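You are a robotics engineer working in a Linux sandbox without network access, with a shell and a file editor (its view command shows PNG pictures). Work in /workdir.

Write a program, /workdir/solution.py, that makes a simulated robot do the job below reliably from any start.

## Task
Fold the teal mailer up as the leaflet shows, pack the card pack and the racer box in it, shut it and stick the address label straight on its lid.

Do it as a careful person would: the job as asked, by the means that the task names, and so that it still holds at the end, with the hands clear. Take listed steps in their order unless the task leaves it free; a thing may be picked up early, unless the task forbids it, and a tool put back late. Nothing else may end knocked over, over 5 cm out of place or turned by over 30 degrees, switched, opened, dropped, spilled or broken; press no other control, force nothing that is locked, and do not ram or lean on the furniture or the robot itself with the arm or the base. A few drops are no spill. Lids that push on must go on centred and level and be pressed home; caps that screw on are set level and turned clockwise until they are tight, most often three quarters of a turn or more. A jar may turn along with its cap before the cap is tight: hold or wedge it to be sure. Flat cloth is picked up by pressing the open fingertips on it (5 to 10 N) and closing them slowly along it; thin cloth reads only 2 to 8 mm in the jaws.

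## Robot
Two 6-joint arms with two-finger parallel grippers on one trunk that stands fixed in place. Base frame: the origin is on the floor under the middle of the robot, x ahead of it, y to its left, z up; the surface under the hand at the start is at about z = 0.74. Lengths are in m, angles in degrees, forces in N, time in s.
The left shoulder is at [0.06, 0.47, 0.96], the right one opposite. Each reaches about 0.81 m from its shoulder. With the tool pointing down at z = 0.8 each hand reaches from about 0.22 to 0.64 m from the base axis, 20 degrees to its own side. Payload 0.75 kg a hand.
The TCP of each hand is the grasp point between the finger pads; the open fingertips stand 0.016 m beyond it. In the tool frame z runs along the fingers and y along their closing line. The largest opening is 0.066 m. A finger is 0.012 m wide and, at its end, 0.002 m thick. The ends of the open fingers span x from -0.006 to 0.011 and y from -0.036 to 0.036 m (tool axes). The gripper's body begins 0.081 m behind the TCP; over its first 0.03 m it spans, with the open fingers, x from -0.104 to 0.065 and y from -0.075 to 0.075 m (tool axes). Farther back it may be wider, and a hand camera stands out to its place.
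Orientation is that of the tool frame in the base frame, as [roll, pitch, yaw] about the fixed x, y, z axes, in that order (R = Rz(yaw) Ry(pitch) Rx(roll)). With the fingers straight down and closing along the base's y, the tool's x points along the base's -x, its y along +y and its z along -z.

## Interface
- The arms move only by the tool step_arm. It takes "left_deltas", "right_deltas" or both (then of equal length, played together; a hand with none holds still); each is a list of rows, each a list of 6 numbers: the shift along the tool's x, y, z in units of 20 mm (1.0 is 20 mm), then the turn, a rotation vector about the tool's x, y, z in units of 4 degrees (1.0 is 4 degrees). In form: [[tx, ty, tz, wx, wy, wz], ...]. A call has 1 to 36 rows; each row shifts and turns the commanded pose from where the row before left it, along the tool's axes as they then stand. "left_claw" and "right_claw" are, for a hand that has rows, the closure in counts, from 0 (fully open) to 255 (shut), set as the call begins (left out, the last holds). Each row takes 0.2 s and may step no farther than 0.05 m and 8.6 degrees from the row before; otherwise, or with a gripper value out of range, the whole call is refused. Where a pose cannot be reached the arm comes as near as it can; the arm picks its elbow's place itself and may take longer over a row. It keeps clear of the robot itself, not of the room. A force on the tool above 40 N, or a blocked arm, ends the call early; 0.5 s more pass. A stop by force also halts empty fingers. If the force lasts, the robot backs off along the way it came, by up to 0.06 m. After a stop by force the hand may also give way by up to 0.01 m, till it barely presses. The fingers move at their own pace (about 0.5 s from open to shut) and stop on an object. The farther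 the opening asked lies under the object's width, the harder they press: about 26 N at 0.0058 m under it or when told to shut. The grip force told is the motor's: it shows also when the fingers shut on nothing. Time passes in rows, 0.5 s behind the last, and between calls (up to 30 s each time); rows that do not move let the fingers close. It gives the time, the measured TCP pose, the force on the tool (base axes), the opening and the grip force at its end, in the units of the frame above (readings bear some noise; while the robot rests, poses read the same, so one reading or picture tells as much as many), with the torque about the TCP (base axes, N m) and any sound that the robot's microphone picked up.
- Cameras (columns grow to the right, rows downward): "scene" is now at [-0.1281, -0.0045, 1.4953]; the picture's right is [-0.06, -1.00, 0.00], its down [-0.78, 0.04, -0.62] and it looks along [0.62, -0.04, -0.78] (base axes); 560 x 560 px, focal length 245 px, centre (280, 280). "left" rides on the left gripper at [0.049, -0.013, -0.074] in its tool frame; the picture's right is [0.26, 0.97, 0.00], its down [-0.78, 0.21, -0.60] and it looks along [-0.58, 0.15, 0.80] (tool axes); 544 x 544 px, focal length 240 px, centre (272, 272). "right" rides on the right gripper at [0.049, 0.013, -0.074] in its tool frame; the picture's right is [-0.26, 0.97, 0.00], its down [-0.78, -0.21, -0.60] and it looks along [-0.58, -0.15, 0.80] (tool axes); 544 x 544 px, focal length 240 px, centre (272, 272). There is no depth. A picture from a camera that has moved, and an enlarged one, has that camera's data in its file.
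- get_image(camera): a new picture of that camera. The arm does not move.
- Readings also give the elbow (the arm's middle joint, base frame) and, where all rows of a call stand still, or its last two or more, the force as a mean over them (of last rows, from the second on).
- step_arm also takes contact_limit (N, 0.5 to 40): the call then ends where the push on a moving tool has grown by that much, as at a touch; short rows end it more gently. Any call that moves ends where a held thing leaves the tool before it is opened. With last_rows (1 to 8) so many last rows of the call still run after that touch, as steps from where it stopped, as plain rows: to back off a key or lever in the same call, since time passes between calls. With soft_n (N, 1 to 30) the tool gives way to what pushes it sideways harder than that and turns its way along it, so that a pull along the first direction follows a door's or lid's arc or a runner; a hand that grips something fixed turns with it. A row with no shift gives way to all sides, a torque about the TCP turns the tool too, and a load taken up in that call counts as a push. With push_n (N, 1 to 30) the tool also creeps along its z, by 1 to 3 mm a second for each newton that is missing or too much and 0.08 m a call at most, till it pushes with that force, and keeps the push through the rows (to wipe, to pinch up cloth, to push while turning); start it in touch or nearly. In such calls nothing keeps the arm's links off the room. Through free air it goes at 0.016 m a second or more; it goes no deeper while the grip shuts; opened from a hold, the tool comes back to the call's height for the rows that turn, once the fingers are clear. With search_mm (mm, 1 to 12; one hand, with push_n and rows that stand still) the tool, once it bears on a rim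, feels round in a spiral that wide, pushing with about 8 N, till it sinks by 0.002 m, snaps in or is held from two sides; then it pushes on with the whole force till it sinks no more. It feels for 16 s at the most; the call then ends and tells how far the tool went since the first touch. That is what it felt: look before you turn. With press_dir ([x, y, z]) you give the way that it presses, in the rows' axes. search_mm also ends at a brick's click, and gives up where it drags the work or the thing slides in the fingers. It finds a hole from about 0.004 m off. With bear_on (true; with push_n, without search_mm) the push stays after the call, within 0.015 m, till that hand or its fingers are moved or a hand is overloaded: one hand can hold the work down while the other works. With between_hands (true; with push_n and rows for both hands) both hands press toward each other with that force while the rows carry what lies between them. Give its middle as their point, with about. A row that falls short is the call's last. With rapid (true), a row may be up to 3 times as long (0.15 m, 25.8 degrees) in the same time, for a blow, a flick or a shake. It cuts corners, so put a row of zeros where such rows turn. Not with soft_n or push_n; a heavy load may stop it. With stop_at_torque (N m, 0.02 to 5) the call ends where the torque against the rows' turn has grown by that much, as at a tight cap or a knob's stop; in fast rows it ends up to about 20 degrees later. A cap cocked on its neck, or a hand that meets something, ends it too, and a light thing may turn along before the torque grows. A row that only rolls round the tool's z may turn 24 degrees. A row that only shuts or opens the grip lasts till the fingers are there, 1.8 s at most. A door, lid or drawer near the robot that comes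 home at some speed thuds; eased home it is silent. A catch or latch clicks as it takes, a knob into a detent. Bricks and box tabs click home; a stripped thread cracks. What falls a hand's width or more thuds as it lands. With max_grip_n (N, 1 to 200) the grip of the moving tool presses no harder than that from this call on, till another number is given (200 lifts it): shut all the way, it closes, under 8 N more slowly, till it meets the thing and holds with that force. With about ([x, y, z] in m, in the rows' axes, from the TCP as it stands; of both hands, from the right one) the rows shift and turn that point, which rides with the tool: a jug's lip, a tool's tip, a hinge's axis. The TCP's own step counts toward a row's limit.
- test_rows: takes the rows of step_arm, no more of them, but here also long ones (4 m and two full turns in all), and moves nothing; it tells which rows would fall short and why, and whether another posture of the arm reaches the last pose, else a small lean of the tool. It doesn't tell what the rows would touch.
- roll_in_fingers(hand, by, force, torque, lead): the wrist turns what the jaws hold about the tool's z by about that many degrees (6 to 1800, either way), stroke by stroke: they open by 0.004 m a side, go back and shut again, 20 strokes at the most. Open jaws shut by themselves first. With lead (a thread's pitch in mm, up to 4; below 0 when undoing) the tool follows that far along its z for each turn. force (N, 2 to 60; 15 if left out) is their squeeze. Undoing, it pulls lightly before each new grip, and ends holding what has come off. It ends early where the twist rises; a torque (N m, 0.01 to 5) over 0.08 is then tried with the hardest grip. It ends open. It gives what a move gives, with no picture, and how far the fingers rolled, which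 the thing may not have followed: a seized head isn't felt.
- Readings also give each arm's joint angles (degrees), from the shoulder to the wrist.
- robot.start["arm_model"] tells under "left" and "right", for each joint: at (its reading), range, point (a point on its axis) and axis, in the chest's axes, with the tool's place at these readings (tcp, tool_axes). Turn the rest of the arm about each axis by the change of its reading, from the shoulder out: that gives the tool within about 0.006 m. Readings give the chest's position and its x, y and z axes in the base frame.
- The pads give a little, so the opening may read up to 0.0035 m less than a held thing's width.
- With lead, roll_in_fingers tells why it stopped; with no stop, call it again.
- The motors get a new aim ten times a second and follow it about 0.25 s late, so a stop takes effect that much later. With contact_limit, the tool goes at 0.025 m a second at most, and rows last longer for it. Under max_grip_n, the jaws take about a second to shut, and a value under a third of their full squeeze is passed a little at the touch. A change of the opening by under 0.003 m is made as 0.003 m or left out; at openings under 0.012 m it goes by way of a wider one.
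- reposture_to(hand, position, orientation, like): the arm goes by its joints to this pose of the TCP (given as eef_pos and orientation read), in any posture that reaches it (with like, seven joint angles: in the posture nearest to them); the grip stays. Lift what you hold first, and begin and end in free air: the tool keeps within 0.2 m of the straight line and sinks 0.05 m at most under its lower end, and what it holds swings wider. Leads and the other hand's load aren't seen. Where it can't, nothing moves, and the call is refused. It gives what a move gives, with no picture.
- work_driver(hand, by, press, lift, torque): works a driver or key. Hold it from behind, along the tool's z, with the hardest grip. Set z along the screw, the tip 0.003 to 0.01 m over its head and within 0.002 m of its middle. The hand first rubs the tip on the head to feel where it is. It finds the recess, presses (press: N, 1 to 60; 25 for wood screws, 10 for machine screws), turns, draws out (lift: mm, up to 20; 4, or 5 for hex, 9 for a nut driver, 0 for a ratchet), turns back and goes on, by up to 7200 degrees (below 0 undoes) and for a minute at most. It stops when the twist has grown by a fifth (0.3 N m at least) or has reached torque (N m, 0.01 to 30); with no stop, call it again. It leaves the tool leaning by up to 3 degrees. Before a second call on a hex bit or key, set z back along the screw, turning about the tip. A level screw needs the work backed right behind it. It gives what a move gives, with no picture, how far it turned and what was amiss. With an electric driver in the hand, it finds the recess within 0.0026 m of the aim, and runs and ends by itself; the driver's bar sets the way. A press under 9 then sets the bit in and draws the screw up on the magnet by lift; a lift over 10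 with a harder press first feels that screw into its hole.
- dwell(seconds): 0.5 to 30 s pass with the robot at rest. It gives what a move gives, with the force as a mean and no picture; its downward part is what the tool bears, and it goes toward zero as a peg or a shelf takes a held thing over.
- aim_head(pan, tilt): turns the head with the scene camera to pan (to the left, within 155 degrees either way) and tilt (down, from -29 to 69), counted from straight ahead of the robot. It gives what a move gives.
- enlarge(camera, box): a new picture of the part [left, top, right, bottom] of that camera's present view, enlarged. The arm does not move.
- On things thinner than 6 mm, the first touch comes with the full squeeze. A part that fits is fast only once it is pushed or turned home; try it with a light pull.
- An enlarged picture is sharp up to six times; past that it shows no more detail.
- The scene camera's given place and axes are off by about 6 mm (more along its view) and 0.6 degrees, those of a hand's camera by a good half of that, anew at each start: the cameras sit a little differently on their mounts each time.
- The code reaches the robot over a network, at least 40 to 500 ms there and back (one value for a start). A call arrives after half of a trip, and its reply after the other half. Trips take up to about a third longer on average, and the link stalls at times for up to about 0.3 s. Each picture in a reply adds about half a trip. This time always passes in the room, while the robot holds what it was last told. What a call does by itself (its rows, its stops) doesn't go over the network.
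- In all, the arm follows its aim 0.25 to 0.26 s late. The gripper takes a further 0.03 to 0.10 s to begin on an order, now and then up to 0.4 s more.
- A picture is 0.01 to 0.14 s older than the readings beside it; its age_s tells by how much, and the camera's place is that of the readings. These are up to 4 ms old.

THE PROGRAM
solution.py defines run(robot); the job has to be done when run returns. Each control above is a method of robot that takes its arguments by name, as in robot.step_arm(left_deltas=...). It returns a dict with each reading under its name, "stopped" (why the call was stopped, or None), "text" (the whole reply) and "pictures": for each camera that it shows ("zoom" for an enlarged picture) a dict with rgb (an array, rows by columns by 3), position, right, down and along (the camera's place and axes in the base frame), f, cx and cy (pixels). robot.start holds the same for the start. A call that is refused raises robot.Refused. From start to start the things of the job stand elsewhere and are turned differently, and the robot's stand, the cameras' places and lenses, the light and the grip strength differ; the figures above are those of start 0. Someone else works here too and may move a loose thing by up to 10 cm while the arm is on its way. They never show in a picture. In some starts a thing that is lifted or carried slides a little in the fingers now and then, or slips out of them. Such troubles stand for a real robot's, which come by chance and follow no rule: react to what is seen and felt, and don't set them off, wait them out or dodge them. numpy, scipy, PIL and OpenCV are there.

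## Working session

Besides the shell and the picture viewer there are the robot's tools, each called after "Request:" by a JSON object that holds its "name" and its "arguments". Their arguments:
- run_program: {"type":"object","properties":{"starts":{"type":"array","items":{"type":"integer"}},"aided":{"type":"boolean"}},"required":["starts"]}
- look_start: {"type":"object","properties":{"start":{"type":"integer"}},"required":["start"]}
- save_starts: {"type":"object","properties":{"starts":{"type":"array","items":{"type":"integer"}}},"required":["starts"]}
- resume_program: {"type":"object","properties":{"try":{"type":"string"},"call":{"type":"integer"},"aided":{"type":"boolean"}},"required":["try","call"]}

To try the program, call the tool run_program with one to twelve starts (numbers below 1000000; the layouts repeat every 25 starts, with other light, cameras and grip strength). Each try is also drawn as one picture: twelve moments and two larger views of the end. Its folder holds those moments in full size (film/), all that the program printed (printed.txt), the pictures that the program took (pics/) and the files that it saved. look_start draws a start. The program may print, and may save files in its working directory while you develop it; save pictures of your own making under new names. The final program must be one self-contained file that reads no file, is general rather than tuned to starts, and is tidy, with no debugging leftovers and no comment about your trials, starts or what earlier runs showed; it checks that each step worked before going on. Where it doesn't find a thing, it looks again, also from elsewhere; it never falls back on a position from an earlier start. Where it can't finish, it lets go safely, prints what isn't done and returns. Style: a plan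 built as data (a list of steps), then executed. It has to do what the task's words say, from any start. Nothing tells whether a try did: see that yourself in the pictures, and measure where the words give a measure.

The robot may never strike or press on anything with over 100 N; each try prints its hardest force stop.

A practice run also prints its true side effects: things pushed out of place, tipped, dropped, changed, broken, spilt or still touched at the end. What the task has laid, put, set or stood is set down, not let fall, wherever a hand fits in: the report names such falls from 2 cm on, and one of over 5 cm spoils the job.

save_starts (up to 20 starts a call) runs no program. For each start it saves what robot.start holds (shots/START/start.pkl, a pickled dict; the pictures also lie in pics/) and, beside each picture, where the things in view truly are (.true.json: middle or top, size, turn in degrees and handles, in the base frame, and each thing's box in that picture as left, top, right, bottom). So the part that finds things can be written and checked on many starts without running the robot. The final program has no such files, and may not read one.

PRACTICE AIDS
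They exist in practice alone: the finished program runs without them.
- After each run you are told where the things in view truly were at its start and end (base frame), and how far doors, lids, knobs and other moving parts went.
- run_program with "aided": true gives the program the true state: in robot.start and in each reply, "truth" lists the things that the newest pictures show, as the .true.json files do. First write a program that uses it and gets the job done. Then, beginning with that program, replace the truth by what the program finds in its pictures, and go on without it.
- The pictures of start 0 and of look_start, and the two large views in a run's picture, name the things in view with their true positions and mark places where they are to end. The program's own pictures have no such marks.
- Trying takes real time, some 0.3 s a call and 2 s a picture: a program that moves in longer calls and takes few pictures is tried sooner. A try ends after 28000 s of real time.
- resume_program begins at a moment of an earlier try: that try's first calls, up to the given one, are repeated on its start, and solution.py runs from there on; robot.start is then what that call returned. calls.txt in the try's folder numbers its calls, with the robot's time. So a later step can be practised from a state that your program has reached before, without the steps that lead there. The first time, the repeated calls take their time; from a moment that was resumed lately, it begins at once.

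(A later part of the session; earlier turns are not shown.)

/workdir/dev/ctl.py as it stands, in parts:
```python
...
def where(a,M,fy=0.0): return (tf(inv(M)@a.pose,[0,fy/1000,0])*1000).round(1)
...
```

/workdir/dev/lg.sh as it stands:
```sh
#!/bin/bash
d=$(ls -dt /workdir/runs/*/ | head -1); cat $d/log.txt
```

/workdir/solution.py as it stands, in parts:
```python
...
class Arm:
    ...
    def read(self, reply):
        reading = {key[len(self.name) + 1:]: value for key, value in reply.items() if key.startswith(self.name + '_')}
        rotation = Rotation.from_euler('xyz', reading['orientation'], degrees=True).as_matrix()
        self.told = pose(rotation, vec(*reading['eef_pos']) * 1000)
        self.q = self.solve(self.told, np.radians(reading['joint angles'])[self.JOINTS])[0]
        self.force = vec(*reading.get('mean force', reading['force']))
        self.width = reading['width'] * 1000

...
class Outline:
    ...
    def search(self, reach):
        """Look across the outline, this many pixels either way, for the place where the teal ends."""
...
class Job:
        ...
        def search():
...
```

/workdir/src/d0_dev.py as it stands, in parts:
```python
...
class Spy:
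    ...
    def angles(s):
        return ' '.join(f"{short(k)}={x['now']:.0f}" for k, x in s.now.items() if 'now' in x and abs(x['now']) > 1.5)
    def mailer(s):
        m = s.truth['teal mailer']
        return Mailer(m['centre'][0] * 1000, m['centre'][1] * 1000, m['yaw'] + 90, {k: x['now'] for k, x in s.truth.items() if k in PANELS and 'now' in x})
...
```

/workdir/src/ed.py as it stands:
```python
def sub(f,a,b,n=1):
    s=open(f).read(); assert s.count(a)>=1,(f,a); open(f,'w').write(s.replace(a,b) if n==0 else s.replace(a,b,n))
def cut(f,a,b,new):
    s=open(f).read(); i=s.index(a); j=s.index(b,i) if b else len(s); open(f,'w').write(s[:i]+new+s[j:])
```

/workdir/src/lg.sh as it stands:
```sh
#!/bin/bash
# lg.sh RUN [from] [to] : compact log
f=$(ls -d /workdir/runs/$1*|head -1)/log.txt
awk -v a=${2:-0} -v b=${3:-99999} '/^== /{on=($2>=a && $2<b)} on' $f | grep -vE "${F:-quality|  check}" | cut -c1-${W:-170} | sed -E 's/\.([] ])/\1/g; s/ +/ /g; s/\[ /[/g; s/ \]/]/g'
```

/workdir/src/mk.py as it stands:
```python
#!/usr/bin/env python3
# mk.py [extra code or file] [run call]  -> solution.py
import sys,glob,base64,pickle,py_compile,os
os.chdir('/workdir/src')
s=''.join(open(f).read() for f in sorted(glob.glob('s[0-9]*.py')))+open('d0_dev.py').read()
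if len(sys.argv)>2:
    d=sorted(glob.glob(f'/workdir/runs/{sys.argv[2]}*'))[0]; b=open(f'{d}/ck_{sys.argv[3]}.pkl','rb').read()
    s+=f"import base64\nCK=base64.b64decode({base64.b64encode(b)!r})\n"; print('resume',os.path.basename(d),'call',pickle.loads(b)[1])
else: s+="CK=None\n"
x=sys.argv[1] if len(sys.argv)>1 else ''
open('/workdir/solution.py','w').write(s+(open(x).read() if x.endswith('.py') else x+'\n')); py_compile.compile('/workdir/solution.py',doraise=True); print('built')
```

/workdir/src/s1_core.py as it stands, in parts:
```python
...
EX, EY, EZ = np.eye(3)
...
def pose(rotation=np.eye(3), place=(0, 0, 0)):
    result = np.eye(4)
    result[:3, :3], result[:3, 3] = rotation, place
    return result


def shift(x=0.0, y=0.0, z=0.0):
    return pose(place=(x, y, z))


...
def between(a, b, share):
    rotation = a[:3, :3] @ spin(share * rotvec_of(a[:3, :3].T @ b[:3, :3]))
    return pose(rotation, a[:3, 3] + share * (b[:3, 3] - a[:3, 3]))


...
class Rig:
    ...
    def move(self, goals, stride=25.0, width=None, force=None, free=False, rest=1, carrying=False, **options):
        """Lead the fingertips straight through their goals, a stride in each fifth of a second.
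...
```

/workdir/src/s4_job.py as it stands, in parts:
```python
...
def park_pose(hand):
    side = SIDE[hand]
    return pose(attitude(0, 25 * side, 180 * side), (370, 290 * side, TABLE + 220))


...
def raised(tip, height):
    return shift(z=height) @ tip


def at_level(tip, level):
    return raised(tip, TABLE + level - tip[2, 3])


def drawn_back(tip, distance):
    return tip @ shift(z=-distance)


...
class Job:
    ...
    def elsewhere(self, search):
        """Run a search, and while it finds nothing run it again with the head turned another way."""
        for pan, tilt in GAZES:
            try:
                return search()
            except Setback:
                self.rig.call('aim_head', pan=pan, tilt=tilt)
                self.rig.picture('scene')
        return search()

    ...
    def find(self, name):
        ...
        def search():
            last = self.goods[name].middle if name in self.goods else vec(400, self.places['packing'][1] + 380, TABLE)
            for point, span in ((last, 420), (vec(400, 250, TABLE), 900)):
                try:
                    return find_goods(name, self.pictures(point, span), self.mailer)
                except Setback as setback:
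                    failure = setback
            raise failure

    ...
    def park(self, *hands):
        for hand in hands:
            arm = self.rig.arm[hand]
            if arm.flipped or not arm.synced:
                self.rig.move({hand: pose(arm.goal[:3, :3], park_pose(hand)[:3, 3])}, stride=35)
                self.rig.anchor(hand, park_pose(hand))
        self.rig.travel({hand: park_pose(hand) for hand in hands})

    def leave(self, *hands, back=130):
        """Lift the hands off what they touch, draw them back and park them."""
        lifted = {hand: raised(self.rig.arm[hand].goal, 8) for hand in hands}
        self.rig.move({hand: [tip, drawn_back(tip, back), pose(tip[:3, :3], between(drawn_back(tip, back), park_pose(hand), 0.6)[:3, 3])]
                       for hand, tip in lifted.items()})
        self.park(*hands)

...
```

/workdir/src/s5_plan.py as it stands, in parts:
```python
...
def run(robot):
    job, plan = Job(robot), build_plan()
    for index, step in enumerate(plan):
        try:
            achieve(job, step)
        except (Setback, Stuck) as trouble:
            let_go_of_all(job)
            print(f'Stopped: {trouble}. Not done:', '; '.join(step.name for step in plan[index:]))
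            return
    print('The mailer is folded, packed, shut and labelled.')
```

Request:
{"name": "resume_program", "arguments": {"try": "091_start55", "call": 857, "aided": true}}

```text
start 55: the program ran to its end; ended at 1516 s after 41 calls; force stops 0; side effects: none; picture: runs/094_start55/film.png
truly, at the start (base frame, m): teal mailer middle [0.348, -0.025, 0.741], turned -57.0 degrees; card pack middle [0.404, 0.353, 0.758], turned 23.0 degrees; teal mailer inside top [0.352, -0.023, 0.743], turned -57.0 degrees; racer box middle [0.36, 0.475, 0.76], turned 16.0 degrees; address label middle [0.227, -0.384, 0.815], turned -113.0 degrees; label feeder middle [0.265, -0.4, 0.777], turned -113.0 degrees; teal mailer left back ear middle [0.359, 0.119, 0.741], turned to 0.0 degrees (shut 90.0, open 0.0); teal mailer left lid wing middle [0.438, 0.161, 0.741], turned to 0.0 degrees (shut 90.0, open 0.0); teal mailer left inner wall middle [0.24, 0.14, 0.741], turned to 0.0 degrees (shut 90.0, open 0.0); teal mailer left wall top middle [0.26, 0.11, 0.741], turned to 0.0 degrees (shut 90.0, open 0.0); teal mailer left outer wall middle [0.279, 0.081, 0.741], turned to -0.0 degrees (shut 90.0, open 0.0); order board middle [0.38, 0.419, 0.744], turned 20.0 degrees; red t-shirt middle [0.653, -0.541, 0.772], its own corners (two of the hem, then the upper outer ends) [[0.574, -0.545, 0.741], [0.646, -0.537, 0.741], [0.702, -0.639, 0.741], [0.598, -0.464, 0.741]], the middle of its top edge [0.737, -0.564, 0.745], 20% lying open; teal mailer lid middle [0.496, 0.072, 0.741], turned to -0.0 degrees (shut 90.0, open 0.0); teal mailer back wall middle [0.423, 0.024, 0.741], turned to -0.0 degrees (shut 90.0, open 0.0); teal mailer left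 front ear middle [0.212, 0.023, 0.741], turned to -0.0 degrees (shut 90.0, open 0.0)
truly, at the end (base frame, m): teal mailer middle [0.438, -0.147, 0.741], turned -101.0 degrees; card pack middle [0.428, -0.175, 0.752], turned -98.0 degrees; address label middle [0.439, -0.163, 0.817], turned 78.0 degrees; teal mailer right wall top middle [0.42, -0.235, 0.807], turned to 88.9 degrees (shut 90.0, open 0.0); teal mailer right lid wing middle [0.42, -0.227, 0.792], turned to 88.9 degrees (shut 90.0, open 0.0); teal mailer right outer wall middle [0.42, -0.238, 0.774], turned to 89.6 degrees (shut 90.0, open 0.0); teal mailer right inner wall middle [0.421, -0.231, 0.775], turned to 90.5 degrees (shut 90.0, open 0.0); teal mailer lid middle [0.44, -0.147, 0.815], turned to 80.8 degrees (shut 90.0, open 0.0); teal mailer tuck flap middle [0.386, -0.136, 0.795], turned to 97.1 degrees (shut 90.0, open 0.0); label feeder middle [0.265, -0.4, 0.777], turned -113.0 degrees; teal mailer front wall middle [0.382, -0.136, 0.774], turned to 89.2 degrees (shut 90.0, open 0.0); order board middle [0.38, 0.419, 0.744], turned 20.0 degrees; teal mailer back wall middle [0.494, -0.158, 0.774], turned to 90.1 degrees (shut 90.0, open 0.0); teal mailer left wall top middle [0.456, -0.058, 0.806], turned to 90.6 degrees (shut 90.0, open 0.0); teal mailer left lid wing middle [0.453, -0.066, 0.792], turned to 89.4 degrees (shut 90.0, open 0.0); teal mailer left inner wall middle [0.455, -0.062, 0.774], turned to 88.7 degrees (shut 90.0, open 0.0)
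truly, parts that move: teal mailer left back ear turns from 90 (shut) to 0 (open) degrees: 0 at the start, 0 to 0 on the way, 0 at the end; teal mailer left lid wing turns from 90 (shut) to 0 (open) degrees: 0 at the start, 0 to 89.4 on the way, 89.4 at the end; teal mailer left inner wall turns from 90 (shut) to 0 (open) degrees: 0 at the start, 0 to 88.7 on the way, 88.7 at the end; teal mailer left wall top turns from 90 (shut) to 0 (open) degrees: 0 at the start, 0 to 90.6 on the way, 90.6 at the end; teal mailer left outer wall turns from 90 (shut) to 0 (open) degrees: -0 at the start, -0 to 89.6 on the way, 89.6 at the end; teal mailer lid turns from 90 (shut) to 0 (open) degrees: -0 at the start, -0 to 81 on the way, 80.8 at the end; teal mailer back wall turns from 90 (shut) to 0 (open) degrees: -0 at the start, -0 to 90.4 on the way, 90.1 at the end; teal mailer left front ear turns from 90 (shut) to 0 (open) degrees: -0 at the start, -0 to -0 on the way, -0 at the end
press the lid home: the lid does not give
press the lid home: the lid does not give
press the lid home: the lid does not give
```

```bash
cd /workdir/src; F="quality" W=200 ./lg.sh 094; python3 mk.py "SNAP[0]=True; MOST[0]=3" 091_start55 829
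```

```text
== 858 t1454 r0 press the lid home #0.0
 check 0.1 0.2 81 82
 lid 25 25.0 [-8 -7 3]
 lid 21 22.7 [-6 -4 3]
 lid 17 17.6 [3 1 5]
 lid 13 16.6 [-0 -2 10]
 lid 9 16.5 [0 -0 14]
SETBACK the lid does not give
look 871 [443 -145 -11] [5 2 0] l=88/81 tf=88/97 low=90 lw=90 row=88 rw=90
== 871 t1472 r20 press the lid home #1.0
 check 0.1 0.1 81 81
 lid 25 25.6 [-8 -7 1]
 lid 21 21.6 [2 2 4]
 lid 17 17.4 [2 2 4]
 lid 13 16.6 [-2 -2 9]
 lid 9 16.3 [0 -2 12]
SETBACK the lid does not give
look 884 [443 -145 -11] [5 2 0] l=88/81 tf=88/97 low=90 lw=90 row=88 rw=90
== 884 t1492 r36 press the lid home #2.0
 check 0.2 0.1 81 82
 lid 25 25.6 [-8 -6 2]
 lid 21 21.6 [2 1 4]
 lid 17 16.9 [1 0 4]
 lid 13 16.5 [2 0 9]
 lid 9 16.7 [1 -1 14]
SETBACK the lid does not give
look 897 [443 -145 -11] [5 2 0] l=88/81 tf=88/97 low=90 lw=90 row=88 rw=90
GAVE UP dev limit
resume 091_start55 call 829
built
```

Request:
{"name": "resume_program", "arguments": {"try": "091_start55", "call": 828, "aided": true}}

```text
start 55: the program ran to its end; ended at 1558 s after 110 calls; force stops 0; side effects: none; picture: runs/095_start55/film.png
truly, at the start (base frame, m): teal mailer middle [0.348, -0.025, 0.741], turned -57.0 degrees; card pack middle [0.404, 0.353, 0.758], turned 23.0 degrees; teal mailer inside top [0.352, -0.023, 0.743], turned -57.0 degrees; racer box middle [0.36, 0.475, 0.76], turned 16.0 degrees; address label middle [0.227, -0.384, 0.815], turned -113.0 degrees; label feeder middle [0.265, -0.4, 0.777], turned -113.0 degrees; teal mailer left back ear middle [0.359, 0.119, 0.741], turned to 0.0 degrees (shut 90.0, open 0.0); teal mailer left lid wing middle [0.438, 0.161, 0.741], turned to 0.0 degrees (shut 90.0, open 0.0); teal mailer left inner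 wall middle [0.24, 0.14, 0.741], turned to 0.0 degrees (shut 90.0, open 0.0); teal mailer left wall top middle [0.26, 0.11, 0.741], turned to 0.0 degrees (shut 90.0, open 0.0); teal mailer left outer wall middle [0.279, 0.081, 0.741], turned to -0.0 degrees (shut 90.0, open 0.0); order board middle [0.38, 0.419, 0.744], turned 20.0 degrees; red t-shirt middle [0.653, -0.541, 0.772], its own corners (two of the hem, then the upper outer ends) [[0.574, -0.545, 0.741], [0.646, -0.537, 0.741], [0.702, -0.639, 0.741], [0.598, -0.464, 0.741]], the middle of its top edge [0.737, -0.564, 0.745], 20% lying open; teal mailer lid middle [0.496, 0.072, 0.741], turned to -0.0 degrees (shut 90.0, open 0.0); teal mailer back wall middle [0.423, 0.024, 0.741], turned to -0.0 degrees (shut 90.0, open 0.0); teal mailer left front ear middle [0.212, 0.023, 0.741], turned to -0.0 degrees (shut 90.0, open 0.0)
truly, at the end (base frame, m): address label middle [0.399, -0.004, 0.806], turned 87.0 degrees; label feeder middle [0.265, -0.4, 0.777], turned -113.0 degrees; teal mailer left wall top middle [0.4, 0.102, 0.806], turned to 90.6 degrees (shut 90.0, open 0.0); order board middle [0.38, 0.419, 0.744], turned 20.0 degrees; teal mailer left outer wall middle [0.4, 0.105, 0.774], turned to 89.6 degrees (shut 90.0, open 0.0); teal mailer right wall top middle [0.392, -0.078, 0.807], turned to 88.9 degrees (shut 90.0, open 0.0); teal mailer left lid wing middle [0.401, 0.094, 0.78], turned to 89.5 degrees (shut 90.0, open 0.0); teal mailer left inner wall middle [0.4, 0.098, 0.774], turned to 88.7 degrees (shut 90.0, open 0.0); teal mailer right outer wall middle [0.392, -0.082, 0.774], turned to 89.6 degrees (shut 90.0, open 0.0); teal mailer right lid wing middle [0.394, -0.07, 0.78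], turned to 89.1 degrees (shut 90.0, open 0.0); teal mailer right inner wall middle [0.392, -0.074, 0.775], turned to 90.5 degrees (shut 90.0, open 0.0); teal mailer lid middle [0.397, 0.012, 0.804], turned to 91.5 degrees (shut 90.0, open 0.0); teal mailer front wall middle [0.339, 0.014, 0.774], turned to 89.4 degrees (shut 90.0, open 0.0); teal mailer tuck flap middle [0.342, 0.014, 0.773], turned to 88.1 degrees (shut 90.0, open 0.0); teal mailer back wall middle [0.452, 0.009, 0.774], turned to 90.9 degrees (shut 90.0, open 0.0); yellow towel middle [0.654, 0.525, 0.763], its own corners [[0.556, 0.478, 0.743], [0.681, 0.507, 0.743], [0.724, 0.611, 0.743], [0.516, 0.535, 0.743]], 26% lying open
truly, parts that move: teal mailer left back ear turns from 90 (shut) to 0 (open) degrees: 0 at the start, -46.2 to 151.1 on the way, 89.5 at the end; teal mailer left lid wing turns from 90 (shut) to 0 (open) degrees: 0 at the start, -0.4 to 157.2 on the way, 89.5 at the end; teal mailer left inner wall turns from 90 (shut) to 0 (open) degrees: 0 at the start, 0 to 108.7 on the way, 88.7 at the end; teal mailer left wall top turns from 90 (shut) to 0 (open) degrees: 0 at the start, 0 to 99.5 on the way, 90.6 at the end; teal mailer left outer wall turns from 90 (shut) to 0 (open) degrees: -0 at the start, -0.1 to 90.4 on the way, 89.6 at the end; teal mailer lid turns from 90 (shut) to 0 (open) degrees: -0 at the start, -2.2 to 91.5 on the way, 91.5 at the end; teal mailer back wall turns from 90 (shut) to 0 (open) degrees: -0 at the start, -0.2 to 154.1 on the way, 90.9 at the end; teal mailer left front ear turns from 90 (shut) to 0 (open) degrees: -0 at the start, -41.3 to 149.1 on the way, 89.5 at the end
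```

```bash
cd /workdir/src; F="quality" W=200 ./lg.sh 095
```

```text
== 829 t1410 r1598 lay the label on the lid #0.0
 thing 833 addre [395 -16 888] -6 err [-2.2 1.3 4.1] 3.5 0.85 [0 -0.36 0] [0.88 -4.49 -6.5]
 thing 836 addre [395 -15 887] -1 err [-2.6 1.8 3.4] 1.0 0.85 [-0.63 0.09 0] [0.44 0.1 0.11]
 check 1.0 0.1 75 70
 snap 843 [0.396, 0.001, 0.813] 86.0 5 [430 -12 811] [-3 0 4]
 snap 853 [0.396, -0.001, 0.809] 87.0 8 [428 -89 831] [10 5 -8]
look 858 [397 14 -2] [3 -1 -0] l=91 tf=88 low=88 lw=90 row=90 rw=90
== 858 t1454 r1668 press the lid home #0.0
 check 0.1 0.0 93 92
 lid 25 24.9 [-8 9 2]
 lid 21 22.9 [-4 6 2]
 lid 17 16.7 [-1 -2 2]
 lid 13 12.4 [-1 2 3]
 lid 9 8.1 [-4 5 3]
 lid 5 4.1 [1 -1 4]
 say 874 l=92 tf=88 fw=89 bw=91 lwt=91 rwt=89 lw=90 rw=89 liw=89 riw=90 low=90 at [394 14 -2] tip [34.9 0.6 68.6] F [-8 9 19] w 65.1
look 879 [397 13 -2] [3 -1 -0] l=90 tf=86 low=88 lw=90 row=90 rw=90
== 879 t1486 r1697 press the label down #0.0
 thing 880 addre [399 -2 808] -3 err [-1.1 1 1.5] 0.5 0.97
 check 0.3 0.1 93 91
look 939 [399 11 -2] [3 -1 1] l=91 tf=86 low=88 lw=90 row=90 rw=90
DONE 939 1557.2 1766
```

```bash
cd /workdir/src; cat final.py; sed -n 1,128p s1_core.py; cat s3_cal.py
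```

```text
#!/usr/bin/env python3
# final.py -> clean /workdir/solution.py
import glob,os,py_compile
os.chdir('/workdir/src')
s=''.join(open(f).read() for f in sorted(glob.glob('s[0-9]*.py')))
s=''.join(l for l in s.splitlines(True) if not l.rstrip().endswith('# dev'))
assert 'note(' not in s and '.say(' not in s and '.snap(' not in s
open('/workdir/solution.py','w').write(s); py_compile.compile('/workdir/solution.py',doraise=True); print(len(s.splitlines()),'lines')
"""Fold the teal mailer, pack it, shut it and label it.

Lengths are in mm and angles in degrees unless a name says otherwise. The mailer's own frame has its
origin under the middle of its floor, X towards the lid, Y to the left and Z up.
"""
import itertools
from contextlib import suppress
from functools import partial

import cv2
import numpy as np
from scipy.ndimage import binary_fill_holes, map_coordinates
from scipy.optimize import least_squares, minimize
from scipy.spatial.transform import Rotation

TABLE = 740.0
HANDS = ('left', 'right')
SIDE = {'left': 1, 'right': -1}
OTHER = {'left': 'right', 'right': 'left'}
EX, EY, EZ = np.eye(3)
inv = np.linalg.inv
norm = np.linalg.norm


class Setback(Exception):
    """A step went wrong in a way that another attempt may mend."""


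class Slip(Setback):
    """What was between the fingers has left them."""


class Moved(Setback):
    """A thing is no longer where it was seen."""


class Stuck(Exception):
    """A step has failed too often."""


# ---------------------------------------------------------------- geometry

def vec(*values):
    return np.array(values, float)


def sin(degrees):
    return np.sin(np.radians(degrees))


def cos(degrees):
    return np.cos(np.radians(degrees))


def wrap(degrees, period=360):
    return (degrees + period / 2) % period - period / 2


def unit(v):
    return np.asarray(v, float) / norm(v)


def spin(rotvec):
    """Rotation matrix of a rotation vector in radians."""
    return cv2.Rodrigues(np.asarray(rotvec, float))[0]


def rotvec_of(rotation):
    return Rotation.from_matrix(rotation[:3, :3]).as_rotvec()


def turn(axis, degrees):
    return spin(unit(axis) * np.radians(degrees))


def pose(rotation=np.eye(3), place=(0, 0, 0)):
    result = np.eye(4)
    result[:3, :3], result[:3, 3] = rotation, place
    return result


def shift(x=0.0, y=0.0, z=0.0):
    return pose(place=(x, y, z))


def nudge(six):
    """Pose of a shift in mm followed by a rotation vector in degrees."""
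    return pose(spin(np.radians(six[3:])), six[:3])


def about(point, axis, degrees):
    rotation = turn(axis, degrees)
    return pose(rotation, point - rotation @ point)


def on_table(x, y, yaw, z=0.0):
    return pose(turn(EZ, yaw), (x, y, TABLE + z))


def yaw_of(frame):
    return np.degrees(np.arctan2(frame[1, 0], frame[0, 0]))


def carry(frame, points):
    return np.asarray(points, float) @ frame[:3, :3].T + frame[:3, 3]


def gap(a, b):
    """Distance and angle between two poses."""
    return norm(a[:3, 3] - b[:3, 3]), np.degrees(norm(rotvec_of(a[:3, :3].T @ b[:3, :3])))


def between(a, b, share):
    rotation = a[:3, :3] @ spin(share * rotvec_of(a[:3, :3].T @ b[:3, :3]))
    return pose(rotation, a[:3, 3] + share * (b[:3, 3] - a[:3, 3]))


def pieces(a, b, stride, twist):
    distance, angle = gap(a, b)
    return max(1, int(np.ceil(max(distance / stride, angle / twist) - 1e-6)))


def attitude(lean_x, lean_y, camera):
    """Tool axes of a hand that leans towards X and Y by these angles, its camera on the side of this bearing."""
    z = -unit([np.tan(np.radians(lean_x)), np.tan(np.radians(lean_y)), 1])
    y = unit(np.cross(z, [cos(camera), sin(camera), 0]))
    return np.column_stack([np.cross(y, z), y, z])



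# ---------------------------------------------------------------- calibration on the flat blank

FINGER_CORNERS = np.array([(x, y, 16.0) for y in (33.2, -33.2) for x in (8.9, -1.5)])
SURVEY = [(0, 10, 180), (-15, 30, 130), (10, 35, 90), (20, 15, 40), (-25, 10, 20), (-30, 30, 100), (0, 40, 170),
          (15, 20, 220), (-20, 5, 260), (-30, 15, 190), (0, 5, 110)]


def finger_corners(pictures, mount):
    """Pixels of the corners of the open fingertips, which stay dark while the background changes."""
    brightest = np.max([picture.rgb.max(2) for picture in pictures], 0)
    found = []
    for ends in FINGER_CORNERS.reshape(2, 2, 3):
        a, b, root = pictures[0].pixels([*ends, ends.mean(0) * (1, 1.1, -0.25)], mount)
        left, top = ((a + b) / 2 - 60).astype(int)
        window = cv2.resize(brightest[top:top + 120, left:left + 120], None, fx=4, fy=4, interpolation=cv2.INTER_CUBIC)
        dark = (window < np.percentile(window, (8, 70)).mean()).astype(np.uint8)
        contour = max(cv2.findContours(dark, cv2.RETR_EXTERNAL, cv2.CHAIN_APPROX_NONE)[0], key=cv2.contourArea)
        rim = (contour[:, 0] + 0.5) / 4 + (left, top)
        along = unit(b - a)
        ahead = vec(along[1], -along[0]) * np.sign(vec(along[1], -along[0]) @ (a - root))
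        first, second = rim[np.argmax(rim @ (ahead - 0.6 * along))], rim[np.argmax(rim @ (ahead + 0.3 * along))]
        across, back = ((rim - (first + second) / 2) @ np.column_stack([along, -ahead])).T
        lines = []
        for chosen in ((np.abs(across) < 0.3 * norm(b - a)) & (back < 4),
                       (np.abs(norm(rim - first, axis=1) - 17) < 11) & (back > 3) & (across < 0),
                       (np.abs(norm(rim - second, axis=1) - 17) < 11) & (back > 3) & (across > 0)):
            if chosen.sum() < 10:
                return None
            middle = rim[chosen].mean(0)
            normal = np.linalg.svd(rim[chosen] - middle, full_matrices=False)[2][1]
            lines.append(np.r_[normal, -normal @ middle])
        found += [crossing[:2] / crossing[2] for crossing in np.cross(lines[0], lines[1:])]
    return np.array(found)


def survey_poses(arm, blank):
    """Fingertip poses from which the hand's camera sees the blank at many attitudes."""
    side, middle = SIDE[arm.name], carry(blank.frame, (40, 0, 0))
    for lean_x, lean_y, camera in SURVEY:
        axes = attitude(lean_x, side * lean_y, side * camera)
        gaze = axes @ arm.mount[:3, 2]
        place = middle - 90 * gaze * (1, 1, 0) + (0, 0, 100)
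        for back in range(0, 200, 20):
            tip = pose(axes, (np.clip(place[0] - back, 290, 450), place[1] + side * back, place[2]))
            if arm.reaches(shift(20, -side * 20) @ tip) and arm.reaches(tip):
                yield tip
                break


def fit_arm(arm, views, corners=None):
    """Find the arm's base, joint offsets and camera mount from pictures whose true camera poses are known."""
    spread = np.r_[[15, 15, 5, 0.5, 0.5, 2], [2.5] * 6, [4, 4, 4, 0.4, 0.4, 0.4]]
    pivot = shift(320, 0, TABLE)

    def apply(x):
        arm.base, arm.offsets = pivot @ nudge(x[:6]) @ inv(pivot), np.radians(x[6:12])
        arm.mount = arm.told_mount @ nudge(x[12:])

    def residuals(x):
        apply(x)
        parts = []
        for picture, information in views:
            error = inv(picture.camera) @ arm.true_tool(picture.q) @ arm.mount
            doubt = inv(information + np.eye(6) * 1e-3) + np.diag(vec(0.35, 0.35, 0.35, 0.08, 0.08, 0.08) ** 2)
            parts.append(np.linalg.cholesky(inv(doubt)).T @ np.r_[error[:3, 3], np.degrees(rotvec_of(error))])
        if corners is not None:
            parts.append((views[0][0].pixels(FINGER_CORNERS, arm.mount) - corners).ravel() / 0.6)
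        return np.concatenate(parts + [x / spread])

    result = least_squares(residuals, np.zeros(18), x_scale=spread, loss='soft_l1', f_scale=2, max_nfev=15)
    return np.sqrt((residuals(result.x)[:6 * len(views)].reshape(-1, 6) ** 2).mean(1))


def calibrate_arm(rig, hand, blank):
    arm, pictures, views = rig.arm[hand], [], []
    for tip in list(survey_poses(arm, blank)):
        rig.travel({hand: tip})
        picture = rig.picture(hand)
        pictures.append(picture)
        information = fit_camera(blank, picture, (30, 20, 12, 6, 4, 3) if len(views) > 1 else (45, 35, 25, 18, 12, 6, 4, 3))
        if information is not None:
            views.append((picture, information))
            if len(views) < 4:
                fit_arm(arm, views)
                arm.goal = arm.tip
    if len(views) < 6:
        raise Setback(f'the {hand} camera has seen too little of the mailer')
    corners = finger_corners(pictures, arm.told_mount)
    misfits = fit_arm(arm, views, corners)
    note(hand, len(pictures), misfits.round(1), np.degrees(arm.offsets).round(2), (inv(arm.told_mount) @ arm.mount)[:3, 3].round(1), None if corners is None else np.abs(pictures[0].pixels(FINGER_CORNERS, arm.mount) - corners).max().round(1))  # dev
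    arm.goal = arm.tip
    if np.median(misfits) > 2.5:
        raise Setback('the mailer did not lie still')
```

```bash
cd /workdir/src; python3 final.py; cat > lint.py <<'EOF'
import ast,re,builtins,collections
src=open('/workdir/solution.py').read(); tree=ast.parse(src)
loads=collections.Counter(); attrs=collections.Counter(); sattrs=collections.Counter()
for n in ast.walk(tree):
    if isinstance(n,ast.Name) and isinstance(n.ctx,ast.Load): loads[n.id]+=1
    if isinstance(n,ast.Attribute): (attrs if isinstance(n.ctx,ast.Load) else sattrs)[n.attr]+=1
top=set()
for n in tree.body:
    if isinstance(n,(ast.FunctionDef,ast.ClassDef)): top.add(n.name)
    elif isinstance(n,(ast.Import,ast.ImportFrom)): top|={(a.asname or a.name).split('.')[0] for a in n.names}
    elif isinstance(n,ast.Assign): top|={x.id for t in n.targets for x in ast.walk(t) if isinstance(x,ast.Name)}
print('unused top:',[t for t in top if not loads[t]])
print('unused methods:',[f.name for c in tree.body if isinstance(c,ast.ClassDef) for f in c.body if isinstance(f,ast.FunctionDef) and not attrs[f.name] and f.name[:2]!='__'])
print('unused attrs:',[a for a in sattrs if not attrs[a]])
for f in ast.walk(tree):
    if isinstance(f,ast.FunctionDef):
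        st={x.id for x in ast.walk(f) if isinstance(x,ast.Name) and isinstance(x.ctx,ast.Store)}|{a.arg for a in f.args.args}
        ld={x.id for x in ast.walk(f) if isinstance(x,ast.Name) and isinstance(x.ctx,ast.Load)}
        u=st-ld-{'_','self'}
        if u: print(' unused in',f.name,u)
import symtable
def walk(t):
    for s in t.get_symbols():
        if s.is_global() and s.is_referenced() and s.get_name() not in top and not hasattr(builtins,s.get_name()): print('UNDEFINED',s.get_name(),'in',t.get_name())
    for c in t.get_children(): walk(c)
walk(symtable.symtable(src,'s','exec'))
known={f.name for c in tree.body if isinstance(c,ast.ClassDef) for f in c.body if isinstance(f,ast.FunctionDef)}|set(sattrs)
print('job/rig attrs unknown:',set(re.findall(r'\b(?:job|rig|arm)\.(\w+)',src))-known)
print('lines',src.count('\n'),'longest',max(map(len,src.splitlines())),'over 130:',sum(len(l)>130 for l in src.splitlines()))
print([l.strip() for l in src.splitlines() if re.search(r'\b(dev|truth|trial|start \d|debug|TODO|note\(|open\(|pickle)',l)])
EOF
python3 lint.py; grep -n "#" ../solution.py | cut -c1-190
```

```text
2265 lines
unused top: ['run']
unused methods: []
unused attrs: ['force']
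UNDEFINED y in top
UNDEFINED x in top
UNDEFINED hand in top
UNDEFINED panel in top
UNDEFINED out_x in top
UNDEFINED out_y in top
UNDEFINED xs in top
UNDEFINED ys in top
UNDEFINED z in top
job/rig attrs unknown: {'STIFFNESS', 'values', 'items'}
lines 2265 longest 139 over 130: 7
[]
41:# ---------------------------------------------------------------- geometry
130:# ---------------------------------------------------------------- arms
132:TIP = shift(3.7, 0, 16)            # the point between the ends of the fingers, in the tool frame
141:    SAG = vec(0, 2.35, 1.3, 6, 3, 0)              # degrees for each metre that the hand's weight hangs out
498:# ---------------------------------------------------------------- the mailer and how it is seen
518:        self.marks = np.array(marks)            # points on the outline: place, outward normal, whether it is cut
827:# ---------------------------------------------------------------- the goods and the label
833:STAND = (178.0, 833.0)              # how far forwards and how far up the robot's own base plate reaches
1033:# ---------------------------------------------------------------- calibration on the flat blank
1127:# ---------------------------------------------------------------- the job
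1359:# ---------------------------------------------------------------- moving the mailer about
1454:# ---------------------------------------------------------------- folding
1694:# ---------------------------------------------------------------- packing and shutting
1912:# ---------------------------------------------------------------- the label
1914:LABEL_PLACE = (0, -16, LID_TOP)     # on the shut lid, a little right of the middle, as the leaflet has it
2093:# ---------------------------------------------------------------- getting ready
2141:# ---------------------------------------------------------------- the plan
```

```bash
cd /workdir/src; awk 'length>130 {print FILENAME": "$0}' s[0-9]*.py | grep -v "# dev$"; grep -n "\.force\b" s[0-9]*.py | grep -v "# dev$"
```

```text
s2b_track.py:             if 15 < mailer.angles[f'{hand} outer wall'] <= 80 or mailer.angles[f'{hand} outer wall'] < before.angles[f'{hand} outer wall']:
s2c_things.py:         self.all, self.own = (np.pad(np.cumsum(layer, 1), ((0, 0), (1, 0))) for layer in (np.where(own, 1.0, -1.0 * other), 1.0 * own))
s4_job.py:         self.rig.move({hand: [tip, drawn_back(tip, back), pose(tip[:3, :3], between(drawn_back(tip, back), park_pose(hand), 0.6)[:3, 3])]
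s4_job.py:         rig.move({hand: astride(job, hand, width, 16, lean)}, stride=4, width={hand: width}, force={hand: inward - 3 * EZ}, rest=3)
s4_job.py:             rig.move({'left': [shift(*-50 * home[:3, 1]) @ at_level(gate, 95), at_level(shift(*-13 * home[:3, 0]) @ home @ hold, 95)]},
s4_job.py:     rig.move({'left': [on_tuck(*angles) for angles in np.linspace(now, (110, lid), 7)]}, stride=6, force={'left': -6 * EZ}, rest=2)
s5_plan.py:                 lambda job, attempts: f'{hand} side' in job.finished and job.mailer.angles[f'{hand} outer wall'] > 82, needs=[roll])
s1_core.py:238:        self.force = vec(*reading.get('mean force', reading['force']))
```

```bash
cd /workdir/src; cat > /tmp/e.py <<'EOF'
from ed import *
sub('s1_core.py',"reading['force']))\n","reading['force']))  # dev\n")
sub('s2b_track.py',"""            if 15 < mailer.angles[f'{hand} outer wall'] <= 80 or mailer.angles[f'{hand} outer wall'] < before.angles[f'{hand} outer wall']:
""","""            wall = f'{hand} outer wall'
            if 15 < mailer.angles[wall] <= 80 or mailer.angles[wall] < before.angles[wall]:
""")
sub('s2c_things.py',"""        self.all, self.own = (np.pad(np.cumsum(layer, 1), ((0, 0), (1, 0))) for layer in (np.where(own, 1.0, -1.0 * other), 1.0 * own))
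""","""        self.all, self.own = (np.pad(np.cumsum(layer, 1), ((0, 0), (1, 0)))
                              for layer in (np.where(own, 1.0, -1.0 * other), 1.0 * own))
""")
cut('s4_job.py',"        lifted = {hand: raised(self.rig.arm[hand].goal, 8)","        self.park(*hands)","""        def way(hand):
            tip = raised(self.rig.arm[hand].goal, 8)
            clear = drawn_back(tip, back)
            return [tip, clear, pose(tip[:3, :3], between(clear, park_pose(hand), 0.6)[:3, 3])]

        self.rig.move({hand: way(hand) for hand in hands})
""")
sub('s4_job.py',"stride=4, width={hand: width}, force={hand: inward - 3 * EZ}, rest=3)","stride=4, width={hand: width},\n                 force={hand: inward - 3 * EZ}, rest=3)")
sub('s4_job.py',"""@ at_level(gate, 95), at_level(shift(*-13 * home[:3, 0]) @ home @ hold, 95)]},
                     carrying=True, free=True)""","""@ at_level(gate, 95),
                               at_level(shift(*-13 * home[:3, 0]) @ home @ hold, 95)]}, carrying=True, free=True)""")
sub('s4_job.py',"(110, lid), 7)]}, stride=6, force={'left': -6 * EZ}, rest=2)","(110, lid), 7)]}, stride=6,\n             force={'left': -6 * EZ}, rest=2)")
sub('s5_plan.py',"job.mailer.angles[f'{hand} outer wall'] > 82, needs=[roll])","job.mailer.angles[f'{hand} outer wall'] > 82,\n                needs=[roll])")
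sub('s1_core.py','''    """A step has failed too often."""

''','''    """A step has failed too often."""


MISHAPS = (Setback, ValueError, cv2.error)         # the last two arise where a picture gives a fit nothing to go by

''')
sub('s5_plan.py',"        except Setback as setback:\n            print(f'{step.name}","        except MISHAPS as setback:\n            print(f'{step.name}")
sub('s5_plan.py',"except (Setback, Stuck) as trouble:","except (*MISHAPS, Stuck) as trouble:")
sub('s4_job.py',"""                return search()
            except Setback:""","""                return search()
            except MISHAPS:""")
EOF
PYTHONPATH=. python3 /tmp/e.py; python3 final.py; python3 lint.py | grep -v UNDEF; cp ../solution.py old/final_a.py; sed -n 25,46p ../solution.py
```

```text
2275 lines
unused top: ['run']
unused methods: []
unused attrs: []
job/rig attrs unknown: {'items', 'values', 'STIFFNESS'}
lines 2275 longest 130 over 130: 0
[]
class Setback(Exception):
    """A step went wrong in a way that another attempt may mend."""


class Slip(Setback):
    """What was between the fingers has left them."""


class Moved(Setback):
    """A thing is no longer where it was seen."""


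class Stuck(Exception):
    """A step has failed too often."""


MISHAPS = (Setback, ValueError, cv2.error)         # the last two arise where a picture gives a fit nothing to go by


# ---------------------------------------------------------------- geometry

def vec(*values):
```

Request:
{"name": "run_program", "arguments": {"starts": [100,101,102,103,104,105,106,107,108,109,110,111]}}

```text
start 100: the program ran to its end; ended at 1876 s after 867 calls; force stops 0; side effects: none; picture: runs/096_start100/film.png
truly, at the start (base frame, m): teal mailer middle [0.286, -0.006, 0.741], turned -63.0 degrees; card pack middle [0.373, 0.294, 0.758], turned 17.0 degrees; teal mailer inside top [0.289, -0.004, 0.743], turned -63.0 degrees; racer box middle [0.342, 0.42, 0.76], turned 10.0 degrees; address label middle [0.338, -0.431, 0.815], turned -80.0 degrees; teal mailer right outer wall middle [0.344, -0.118, 0.741], turned to -0.0 degrees (shut 90.0, open 0.0); teal mailer right back ear middle [0.417, -0.067, 0.741], turned to 0.0 degrees (shut 90.0, open 0.0); teal mailer back wall middle [0.365, 0.035, 0.741], turned to -0.0 degrees (shut 90.0, open 0.0); teal mailer right wall top middle [0.361, -0.149, 0.741], turned to 0.0 degrees (shut 90.0, open 0.0); teal mailer right front ear middle [0.261, -0.148, 0.741], turned to -0.0 degrees (shut 90.0, open 0.0); teal mailer left lid wing middle [0.394, 0.17, 0.741], turned to 0.0 degrees (shut 90.0, open 0.0); teal mailer right inner wall middle [0.377, -0.181, 0.741], turned to 0.0 degrees (shut 90.0, open 0.0); teal mailer front wall middle [0.207, -0.047, 0.741], turned to 0.0 degrees (shut 90.0, open 0.0); teal mailer left back ear middle [0.311, 0.137, 0.741], turned to 0.0 degrees (shut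 90.0, open 0.0); teal mailer right lid wing middle [0.491, -0.018, 0.741], turned to 0.0 degrees (shut 90.0, open 0.0); teal mailer lid middle [0.442, 0.076, 0.741], turned to -0.0 degrees (shut 90.0, open 0.0)
truly, at the end (base frame, m): address label middle [0.403, 0.003, 0.806], turned -94.0 degrees; order board middle [0.361, 0.369, 0.744], turned 15.0 degrees; label feeder middle [0.379, -0.424, 0.777], turned -80.0 degrees; teal mailer left wall top middle [0.407, 0.107, 0.806], turned to 92.7 degrees (shut 90.0, open 0.0); teal mailer left outer wall middle [0.407, 0.11, 0.774], turned to 89.6 degrees (shut 90.0, open 0.0); teal mailer left lid wing middle [0.408, 0.099, 0.78], turned to 89.1 degrees (shut 90.0, open 0.0); teal mailer right wall top middle [0.396, -0.073, 0.806], turned to 93.3 degrees (shut 90.0, open 0.0); teal mailer left inner wall middle [0.406, 0.103, 0.774], turned to 86.7 degrees (shut 90.0, open 0.0); teal mailer right outer wall middle [0.395, -0.076, 0.774], turned to 89.6 degrees (shut 90.0, open 0.0); teal mailer right lid wing middle [0.398, -0.065, 0.78], turned to 89.6 degrees (shut 90.0, open 0.0); teal mailer right inner wall middle [0.396, -0.069, 0.774], turned to 86.1 degrees (shut 90.0, open 0.0); teal mailer lid middle [0.402, 0.017, 0.804], turned to 91.5 degrees (shut 90.0, open 0.0); teal mailer front wall middle [0.344, 0.02, 0.774], turned to 89.5 degrees (shut 90.0, open 0.0); teal mailer tuck flap middle [0.347, 0.02, 0.773], turned to 88.1 degrees (shut 90.0, open 0.0); teal mailer back wall middle [0.457, 0.014, 0.774], turned to 90.9 degrees (shut 90.0, open 0.0); yellow towel middle [0.654, 0.475, 0.763], its own corners [[0.556, 0.428, 0.743], [0.681, 0.457, 0.743], [0.724, 0.561, 0.743], [0.516, 0.485, 0.743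]], 26% lying open
truly, parts that move: teal mailer right outer wall turns from 90 (shut) to 0 (open) degrees: -0 at the start, -0 to 90.4 on the way, 89.6 at the end; teal mailer right back ear turns from 90 (shut) to 0 (open) degrees: 0 at the start, -54 to 152 on the way, 89.5 at the end; teal mailer back wall turns from 90 (shut) to 0 (open) degrees: -0 at the start, -0 to 154.7 on the way, 90.9 at the end; teal mailer right wall top turns from 90 (shut) to 0 (open) degrees: 0 at the start, -0.3 to 99.6 on the way, 93.3 at the end; teal mailer right front ear turns from 90 (shut) to 0 (open) degrees: -0 at the start, -41.3 to 148.3 on the way, 89.5 at the end; teal mailer left lid wing turns from 90 (shut) to 0 (open) degrees: 0 at the start, 0 to 156.4 on the way, 89.1 at the end; teal mailer right inner wall turns from 90 (shut) to 0 (open) degrees: 0 at the start, -0.1 to 105.8 on the way, 86.1 at the end; teal mailer front wall turns from 90 (shut) to 0 (open) degrees: 0 at the start, -0.5 to 151.6 on the way, 89.5 at the end
The mailer is folded, packed, shut and labelled.

start 101: the program ran to its end; ended at 1543 s after 821 calls; force stops 0; side effects: none; picture: runs/096_start101/film.png
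truly, at the start (base frame, m): teal mailer middle [0.372, -0.13, 0.741], turned -55.0 degrees; card pack middle [0.248, 0.32, 0.758], turned -85.0 degrees; teal mailer inside top [0.375, -0.128, 0.743], turned -55.0 degrees; racer box middle [0.378, 0.326, 0.76], turned -92.0 degrees; address label middle [0.32, -0.432, 0.815], turned -108.0 degrees; teal mailer right front ear middle [0.366, -0.274, 0.741], turned to -0.0 degrees (shut 90.0, open 0.0); teal mailer front wall middle [0.299, -0.181, 0.741], turned to 0.0 degrees (shut 90.0, open 0.0); teal mailer right outer wall middle [0.444, -0.233, 0.741], turned to -0.0 degrees (shut 90.0, open 0.0); teal mailer right wall top middle [0.464, -0.263, 0.741], turned to 0.0 degrees (shut 90.0, open 0.0); teal mailer right inner wall middle [0.484, -0.292, 0.741], turned to 0.0 degrees (shut 90.0, open 0.0); label feeder middle [0.359, -0.445, 0.777], turned -108.0 degrees; teal mailer left inner wall middle [0.259, 0.032, 0.741], turned to 0.0 degrees (shut 90.0, open 0.0); teal mailer right back ear middle [0.509, -0.174, 0.741], turned to 0.0 degrees (shut 90.0, open 0.0); teal mailer back wall middle [0.445, -0.079, 0.741], turned to -0.0 degrees (shut 90.0, open 0.0); teal mailer left wall top middle [0.279, 0.003, 0.741], turned to 0.0 degrees (shut 90.0, open 0.0); teal mailer left front ear middle [0.234, -0.086, 0.741], turned to -0.0 degrees (shut 90.0, open 0.0)
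truly, at the end (base frame, m): address label middle [0.391, -0.006, 0.806], turned -91.0 degrees; order board middle [0.318, 0.323, 0.744], turned -88.0 degrees; label feeder middle [0.359, -0.445, 0.777], turned -108.0 degrees; teal mailer left wall top middle [0.388, 0.1, 0.807], turned to 89.8 degrees (shut 90.0, open 0.0); teal mailer right wall top middle [0.388, -0.081, 0.806], turned to 93.8 degrees (shut 90.0, open 0.0); teal mailer left outer wall middle [0.388, 0.103, 0.774], turned to 89.6 degrees (shut 90.0, open 0.0); teal mailer left lid wing middle [0.389, 0.092, 0.78], turned to 89.1 degrees (shut 90.0, open 0.0); teal mailer left inner wall middle [0.388, 0.096, 0.775], turned to 89.5 degrees (shut 90.0, open 0.0); teal mailer right outer wall middle [0.388, -0.084, 0.774], turned to 89.6 degrees (shut 90.0, open 0.0); teal mailer right lid wing middle [0.389, -0.073, 0.78], turned to 89.0 degrees (shut 90.0, open 0.0); teal mailer right inner wall middle [0.388, -0.077, 0.774], turned to 85.7 degrees (shut 90.0, open 0.0); teal mailer lid middle [0.388, 0.01, 0.804], turned to 91.5 degrees (shut 90.0, open 0.0); teal mailer front wall middle [0.331, 0.01, 0.774], turned to 89.4 degrees (shut 90.0, open 0.0); teal mailer tuck flap middle [0.334, 0.01, 0.773], turned to 88.1 degrees (shut 90.0, open 0.0); teal mailer back wall middle [0.444, 0.01, 0.774], turned to 90.9 degrees (shut 90.0, open 0.0); yellow towel middle [0.654, 0.425, 0.763], its own corners [[0.556, 0.378, 0.743], [0.681, 0.407, 0.743], [0.724, 0.512, 0.743], [0.516, 0.435, 0.743]], 26% lying open
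truly, parts that move: teal mailer right front ear turns from 90 (shut) to 0 (open) degrees: -0 at the start, -42.7 to 149.3 on the way, 89.5 at the end; teal mailer front wall turns from 90 (shut) to 0 (open) degrees: 0 at the start, -0.1 to 152 on the way, 89.4 at the end; teal mailer right outer wall turns from 90 (shut) to 0 (open) degrees: -0 at the start, -0 to 90.4 on the way, 89.6 at the end; teal mailer right wall top turns from 90 (shut) to 0 (open) degrees: 0 at the start, 0 to 99.6 on the way, 93.8 at the end; teal mailer right inner wall turns from 90 (shut) to 0 (open) degrees: 0 at the start, -0.1 to 108.9 on the way, 85.7 at the end; teal mailer left inner wall turns from 90 (shut) to 0 (open) degrees: 0 at the start, 0 to 108.5 on the way, 89.5 at the end; teal mailer right back ear turns from 90 (shut) to 0 (open) degrees: 0 at the start, -52.9 to 153.1 on the way, 89.5 at the end; teal mailer back wall turns from 90 (shut) to 0 (open) degrees: -0 at the start, -0 to 154.4 on the way, 90.9 at the end
measure the right arm: the right hand cannot reach [ 376. -190.  840.]
The mailer is folded, packed, shut and labelled.

start 102: the program ran to its end; ended at 1637 s after 858 calls; force stops 0; side effects: none; picture: runs/096_start102/film.png
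truly, at the start (base frame, m): teal mailer middle [0.329, 0.009, 0.741], turned -93.0 degrees; card pack middle [0.295, 0.363, 0.758], turned -114.0 degrees; teal mailer inside top [0.333, 0.009, 0.743], turned -93.0 degrees; racer box middle [0.41, 0.303, 0.76], turned -121.0 degrees; address label middle [0.252, -0.374, 0.815], turned -86.0 degrees; teal mailer right front ear middle [0.236, -0.102, 0.741], turned to -0.0 degrees (shut 90.0, open 0.0); teal mailer front wall middle [0.24, 0.013, 0.741], turned to 0.0 degrees (shut 90.0, open 0.0); teal mailer right outer wall middle [0.323, -0.117, 0.741], turned to -0.0 degrees (shut 90.0, open 0.0); teal mailer right wall top middle [0.322, -0.153, 0.741], turned to 0.0 degrees (shut 90.0, open 0.0); teal mailer left inner wall middle [0.337, 0.206, 0.741], turned to 0.0 degrees (shut 90.0, open 0.0); teal mailer left wall top middle [0.336, 0.171, 0.741], turned to 0.0 degrees (shut 90.0, open 0.0); teal mailer left outer wall middle [0.334, 0.135, 0.741], turned to -0.0 degrees (shut 90.0, open 0.0); teal mailer right inner wall middle [0.32, -0.188, 0.741], turned to 0.0 degrees (shut 90.0, open 0.0); teal mailer right back ear middle [0.411, -0.11, 0.741], turned to 0.0 degrees (shut 90.0, open 0.0); teal mailer left back ear middle [0.421, 0.12, 0.741], turned to 0.0 degrees (shut 90.0, open 0.0); teal mailer back wall middle [0.418, 0.005, 0.741], turned to -0.0 degrees (shut 90.0, open 0.0)
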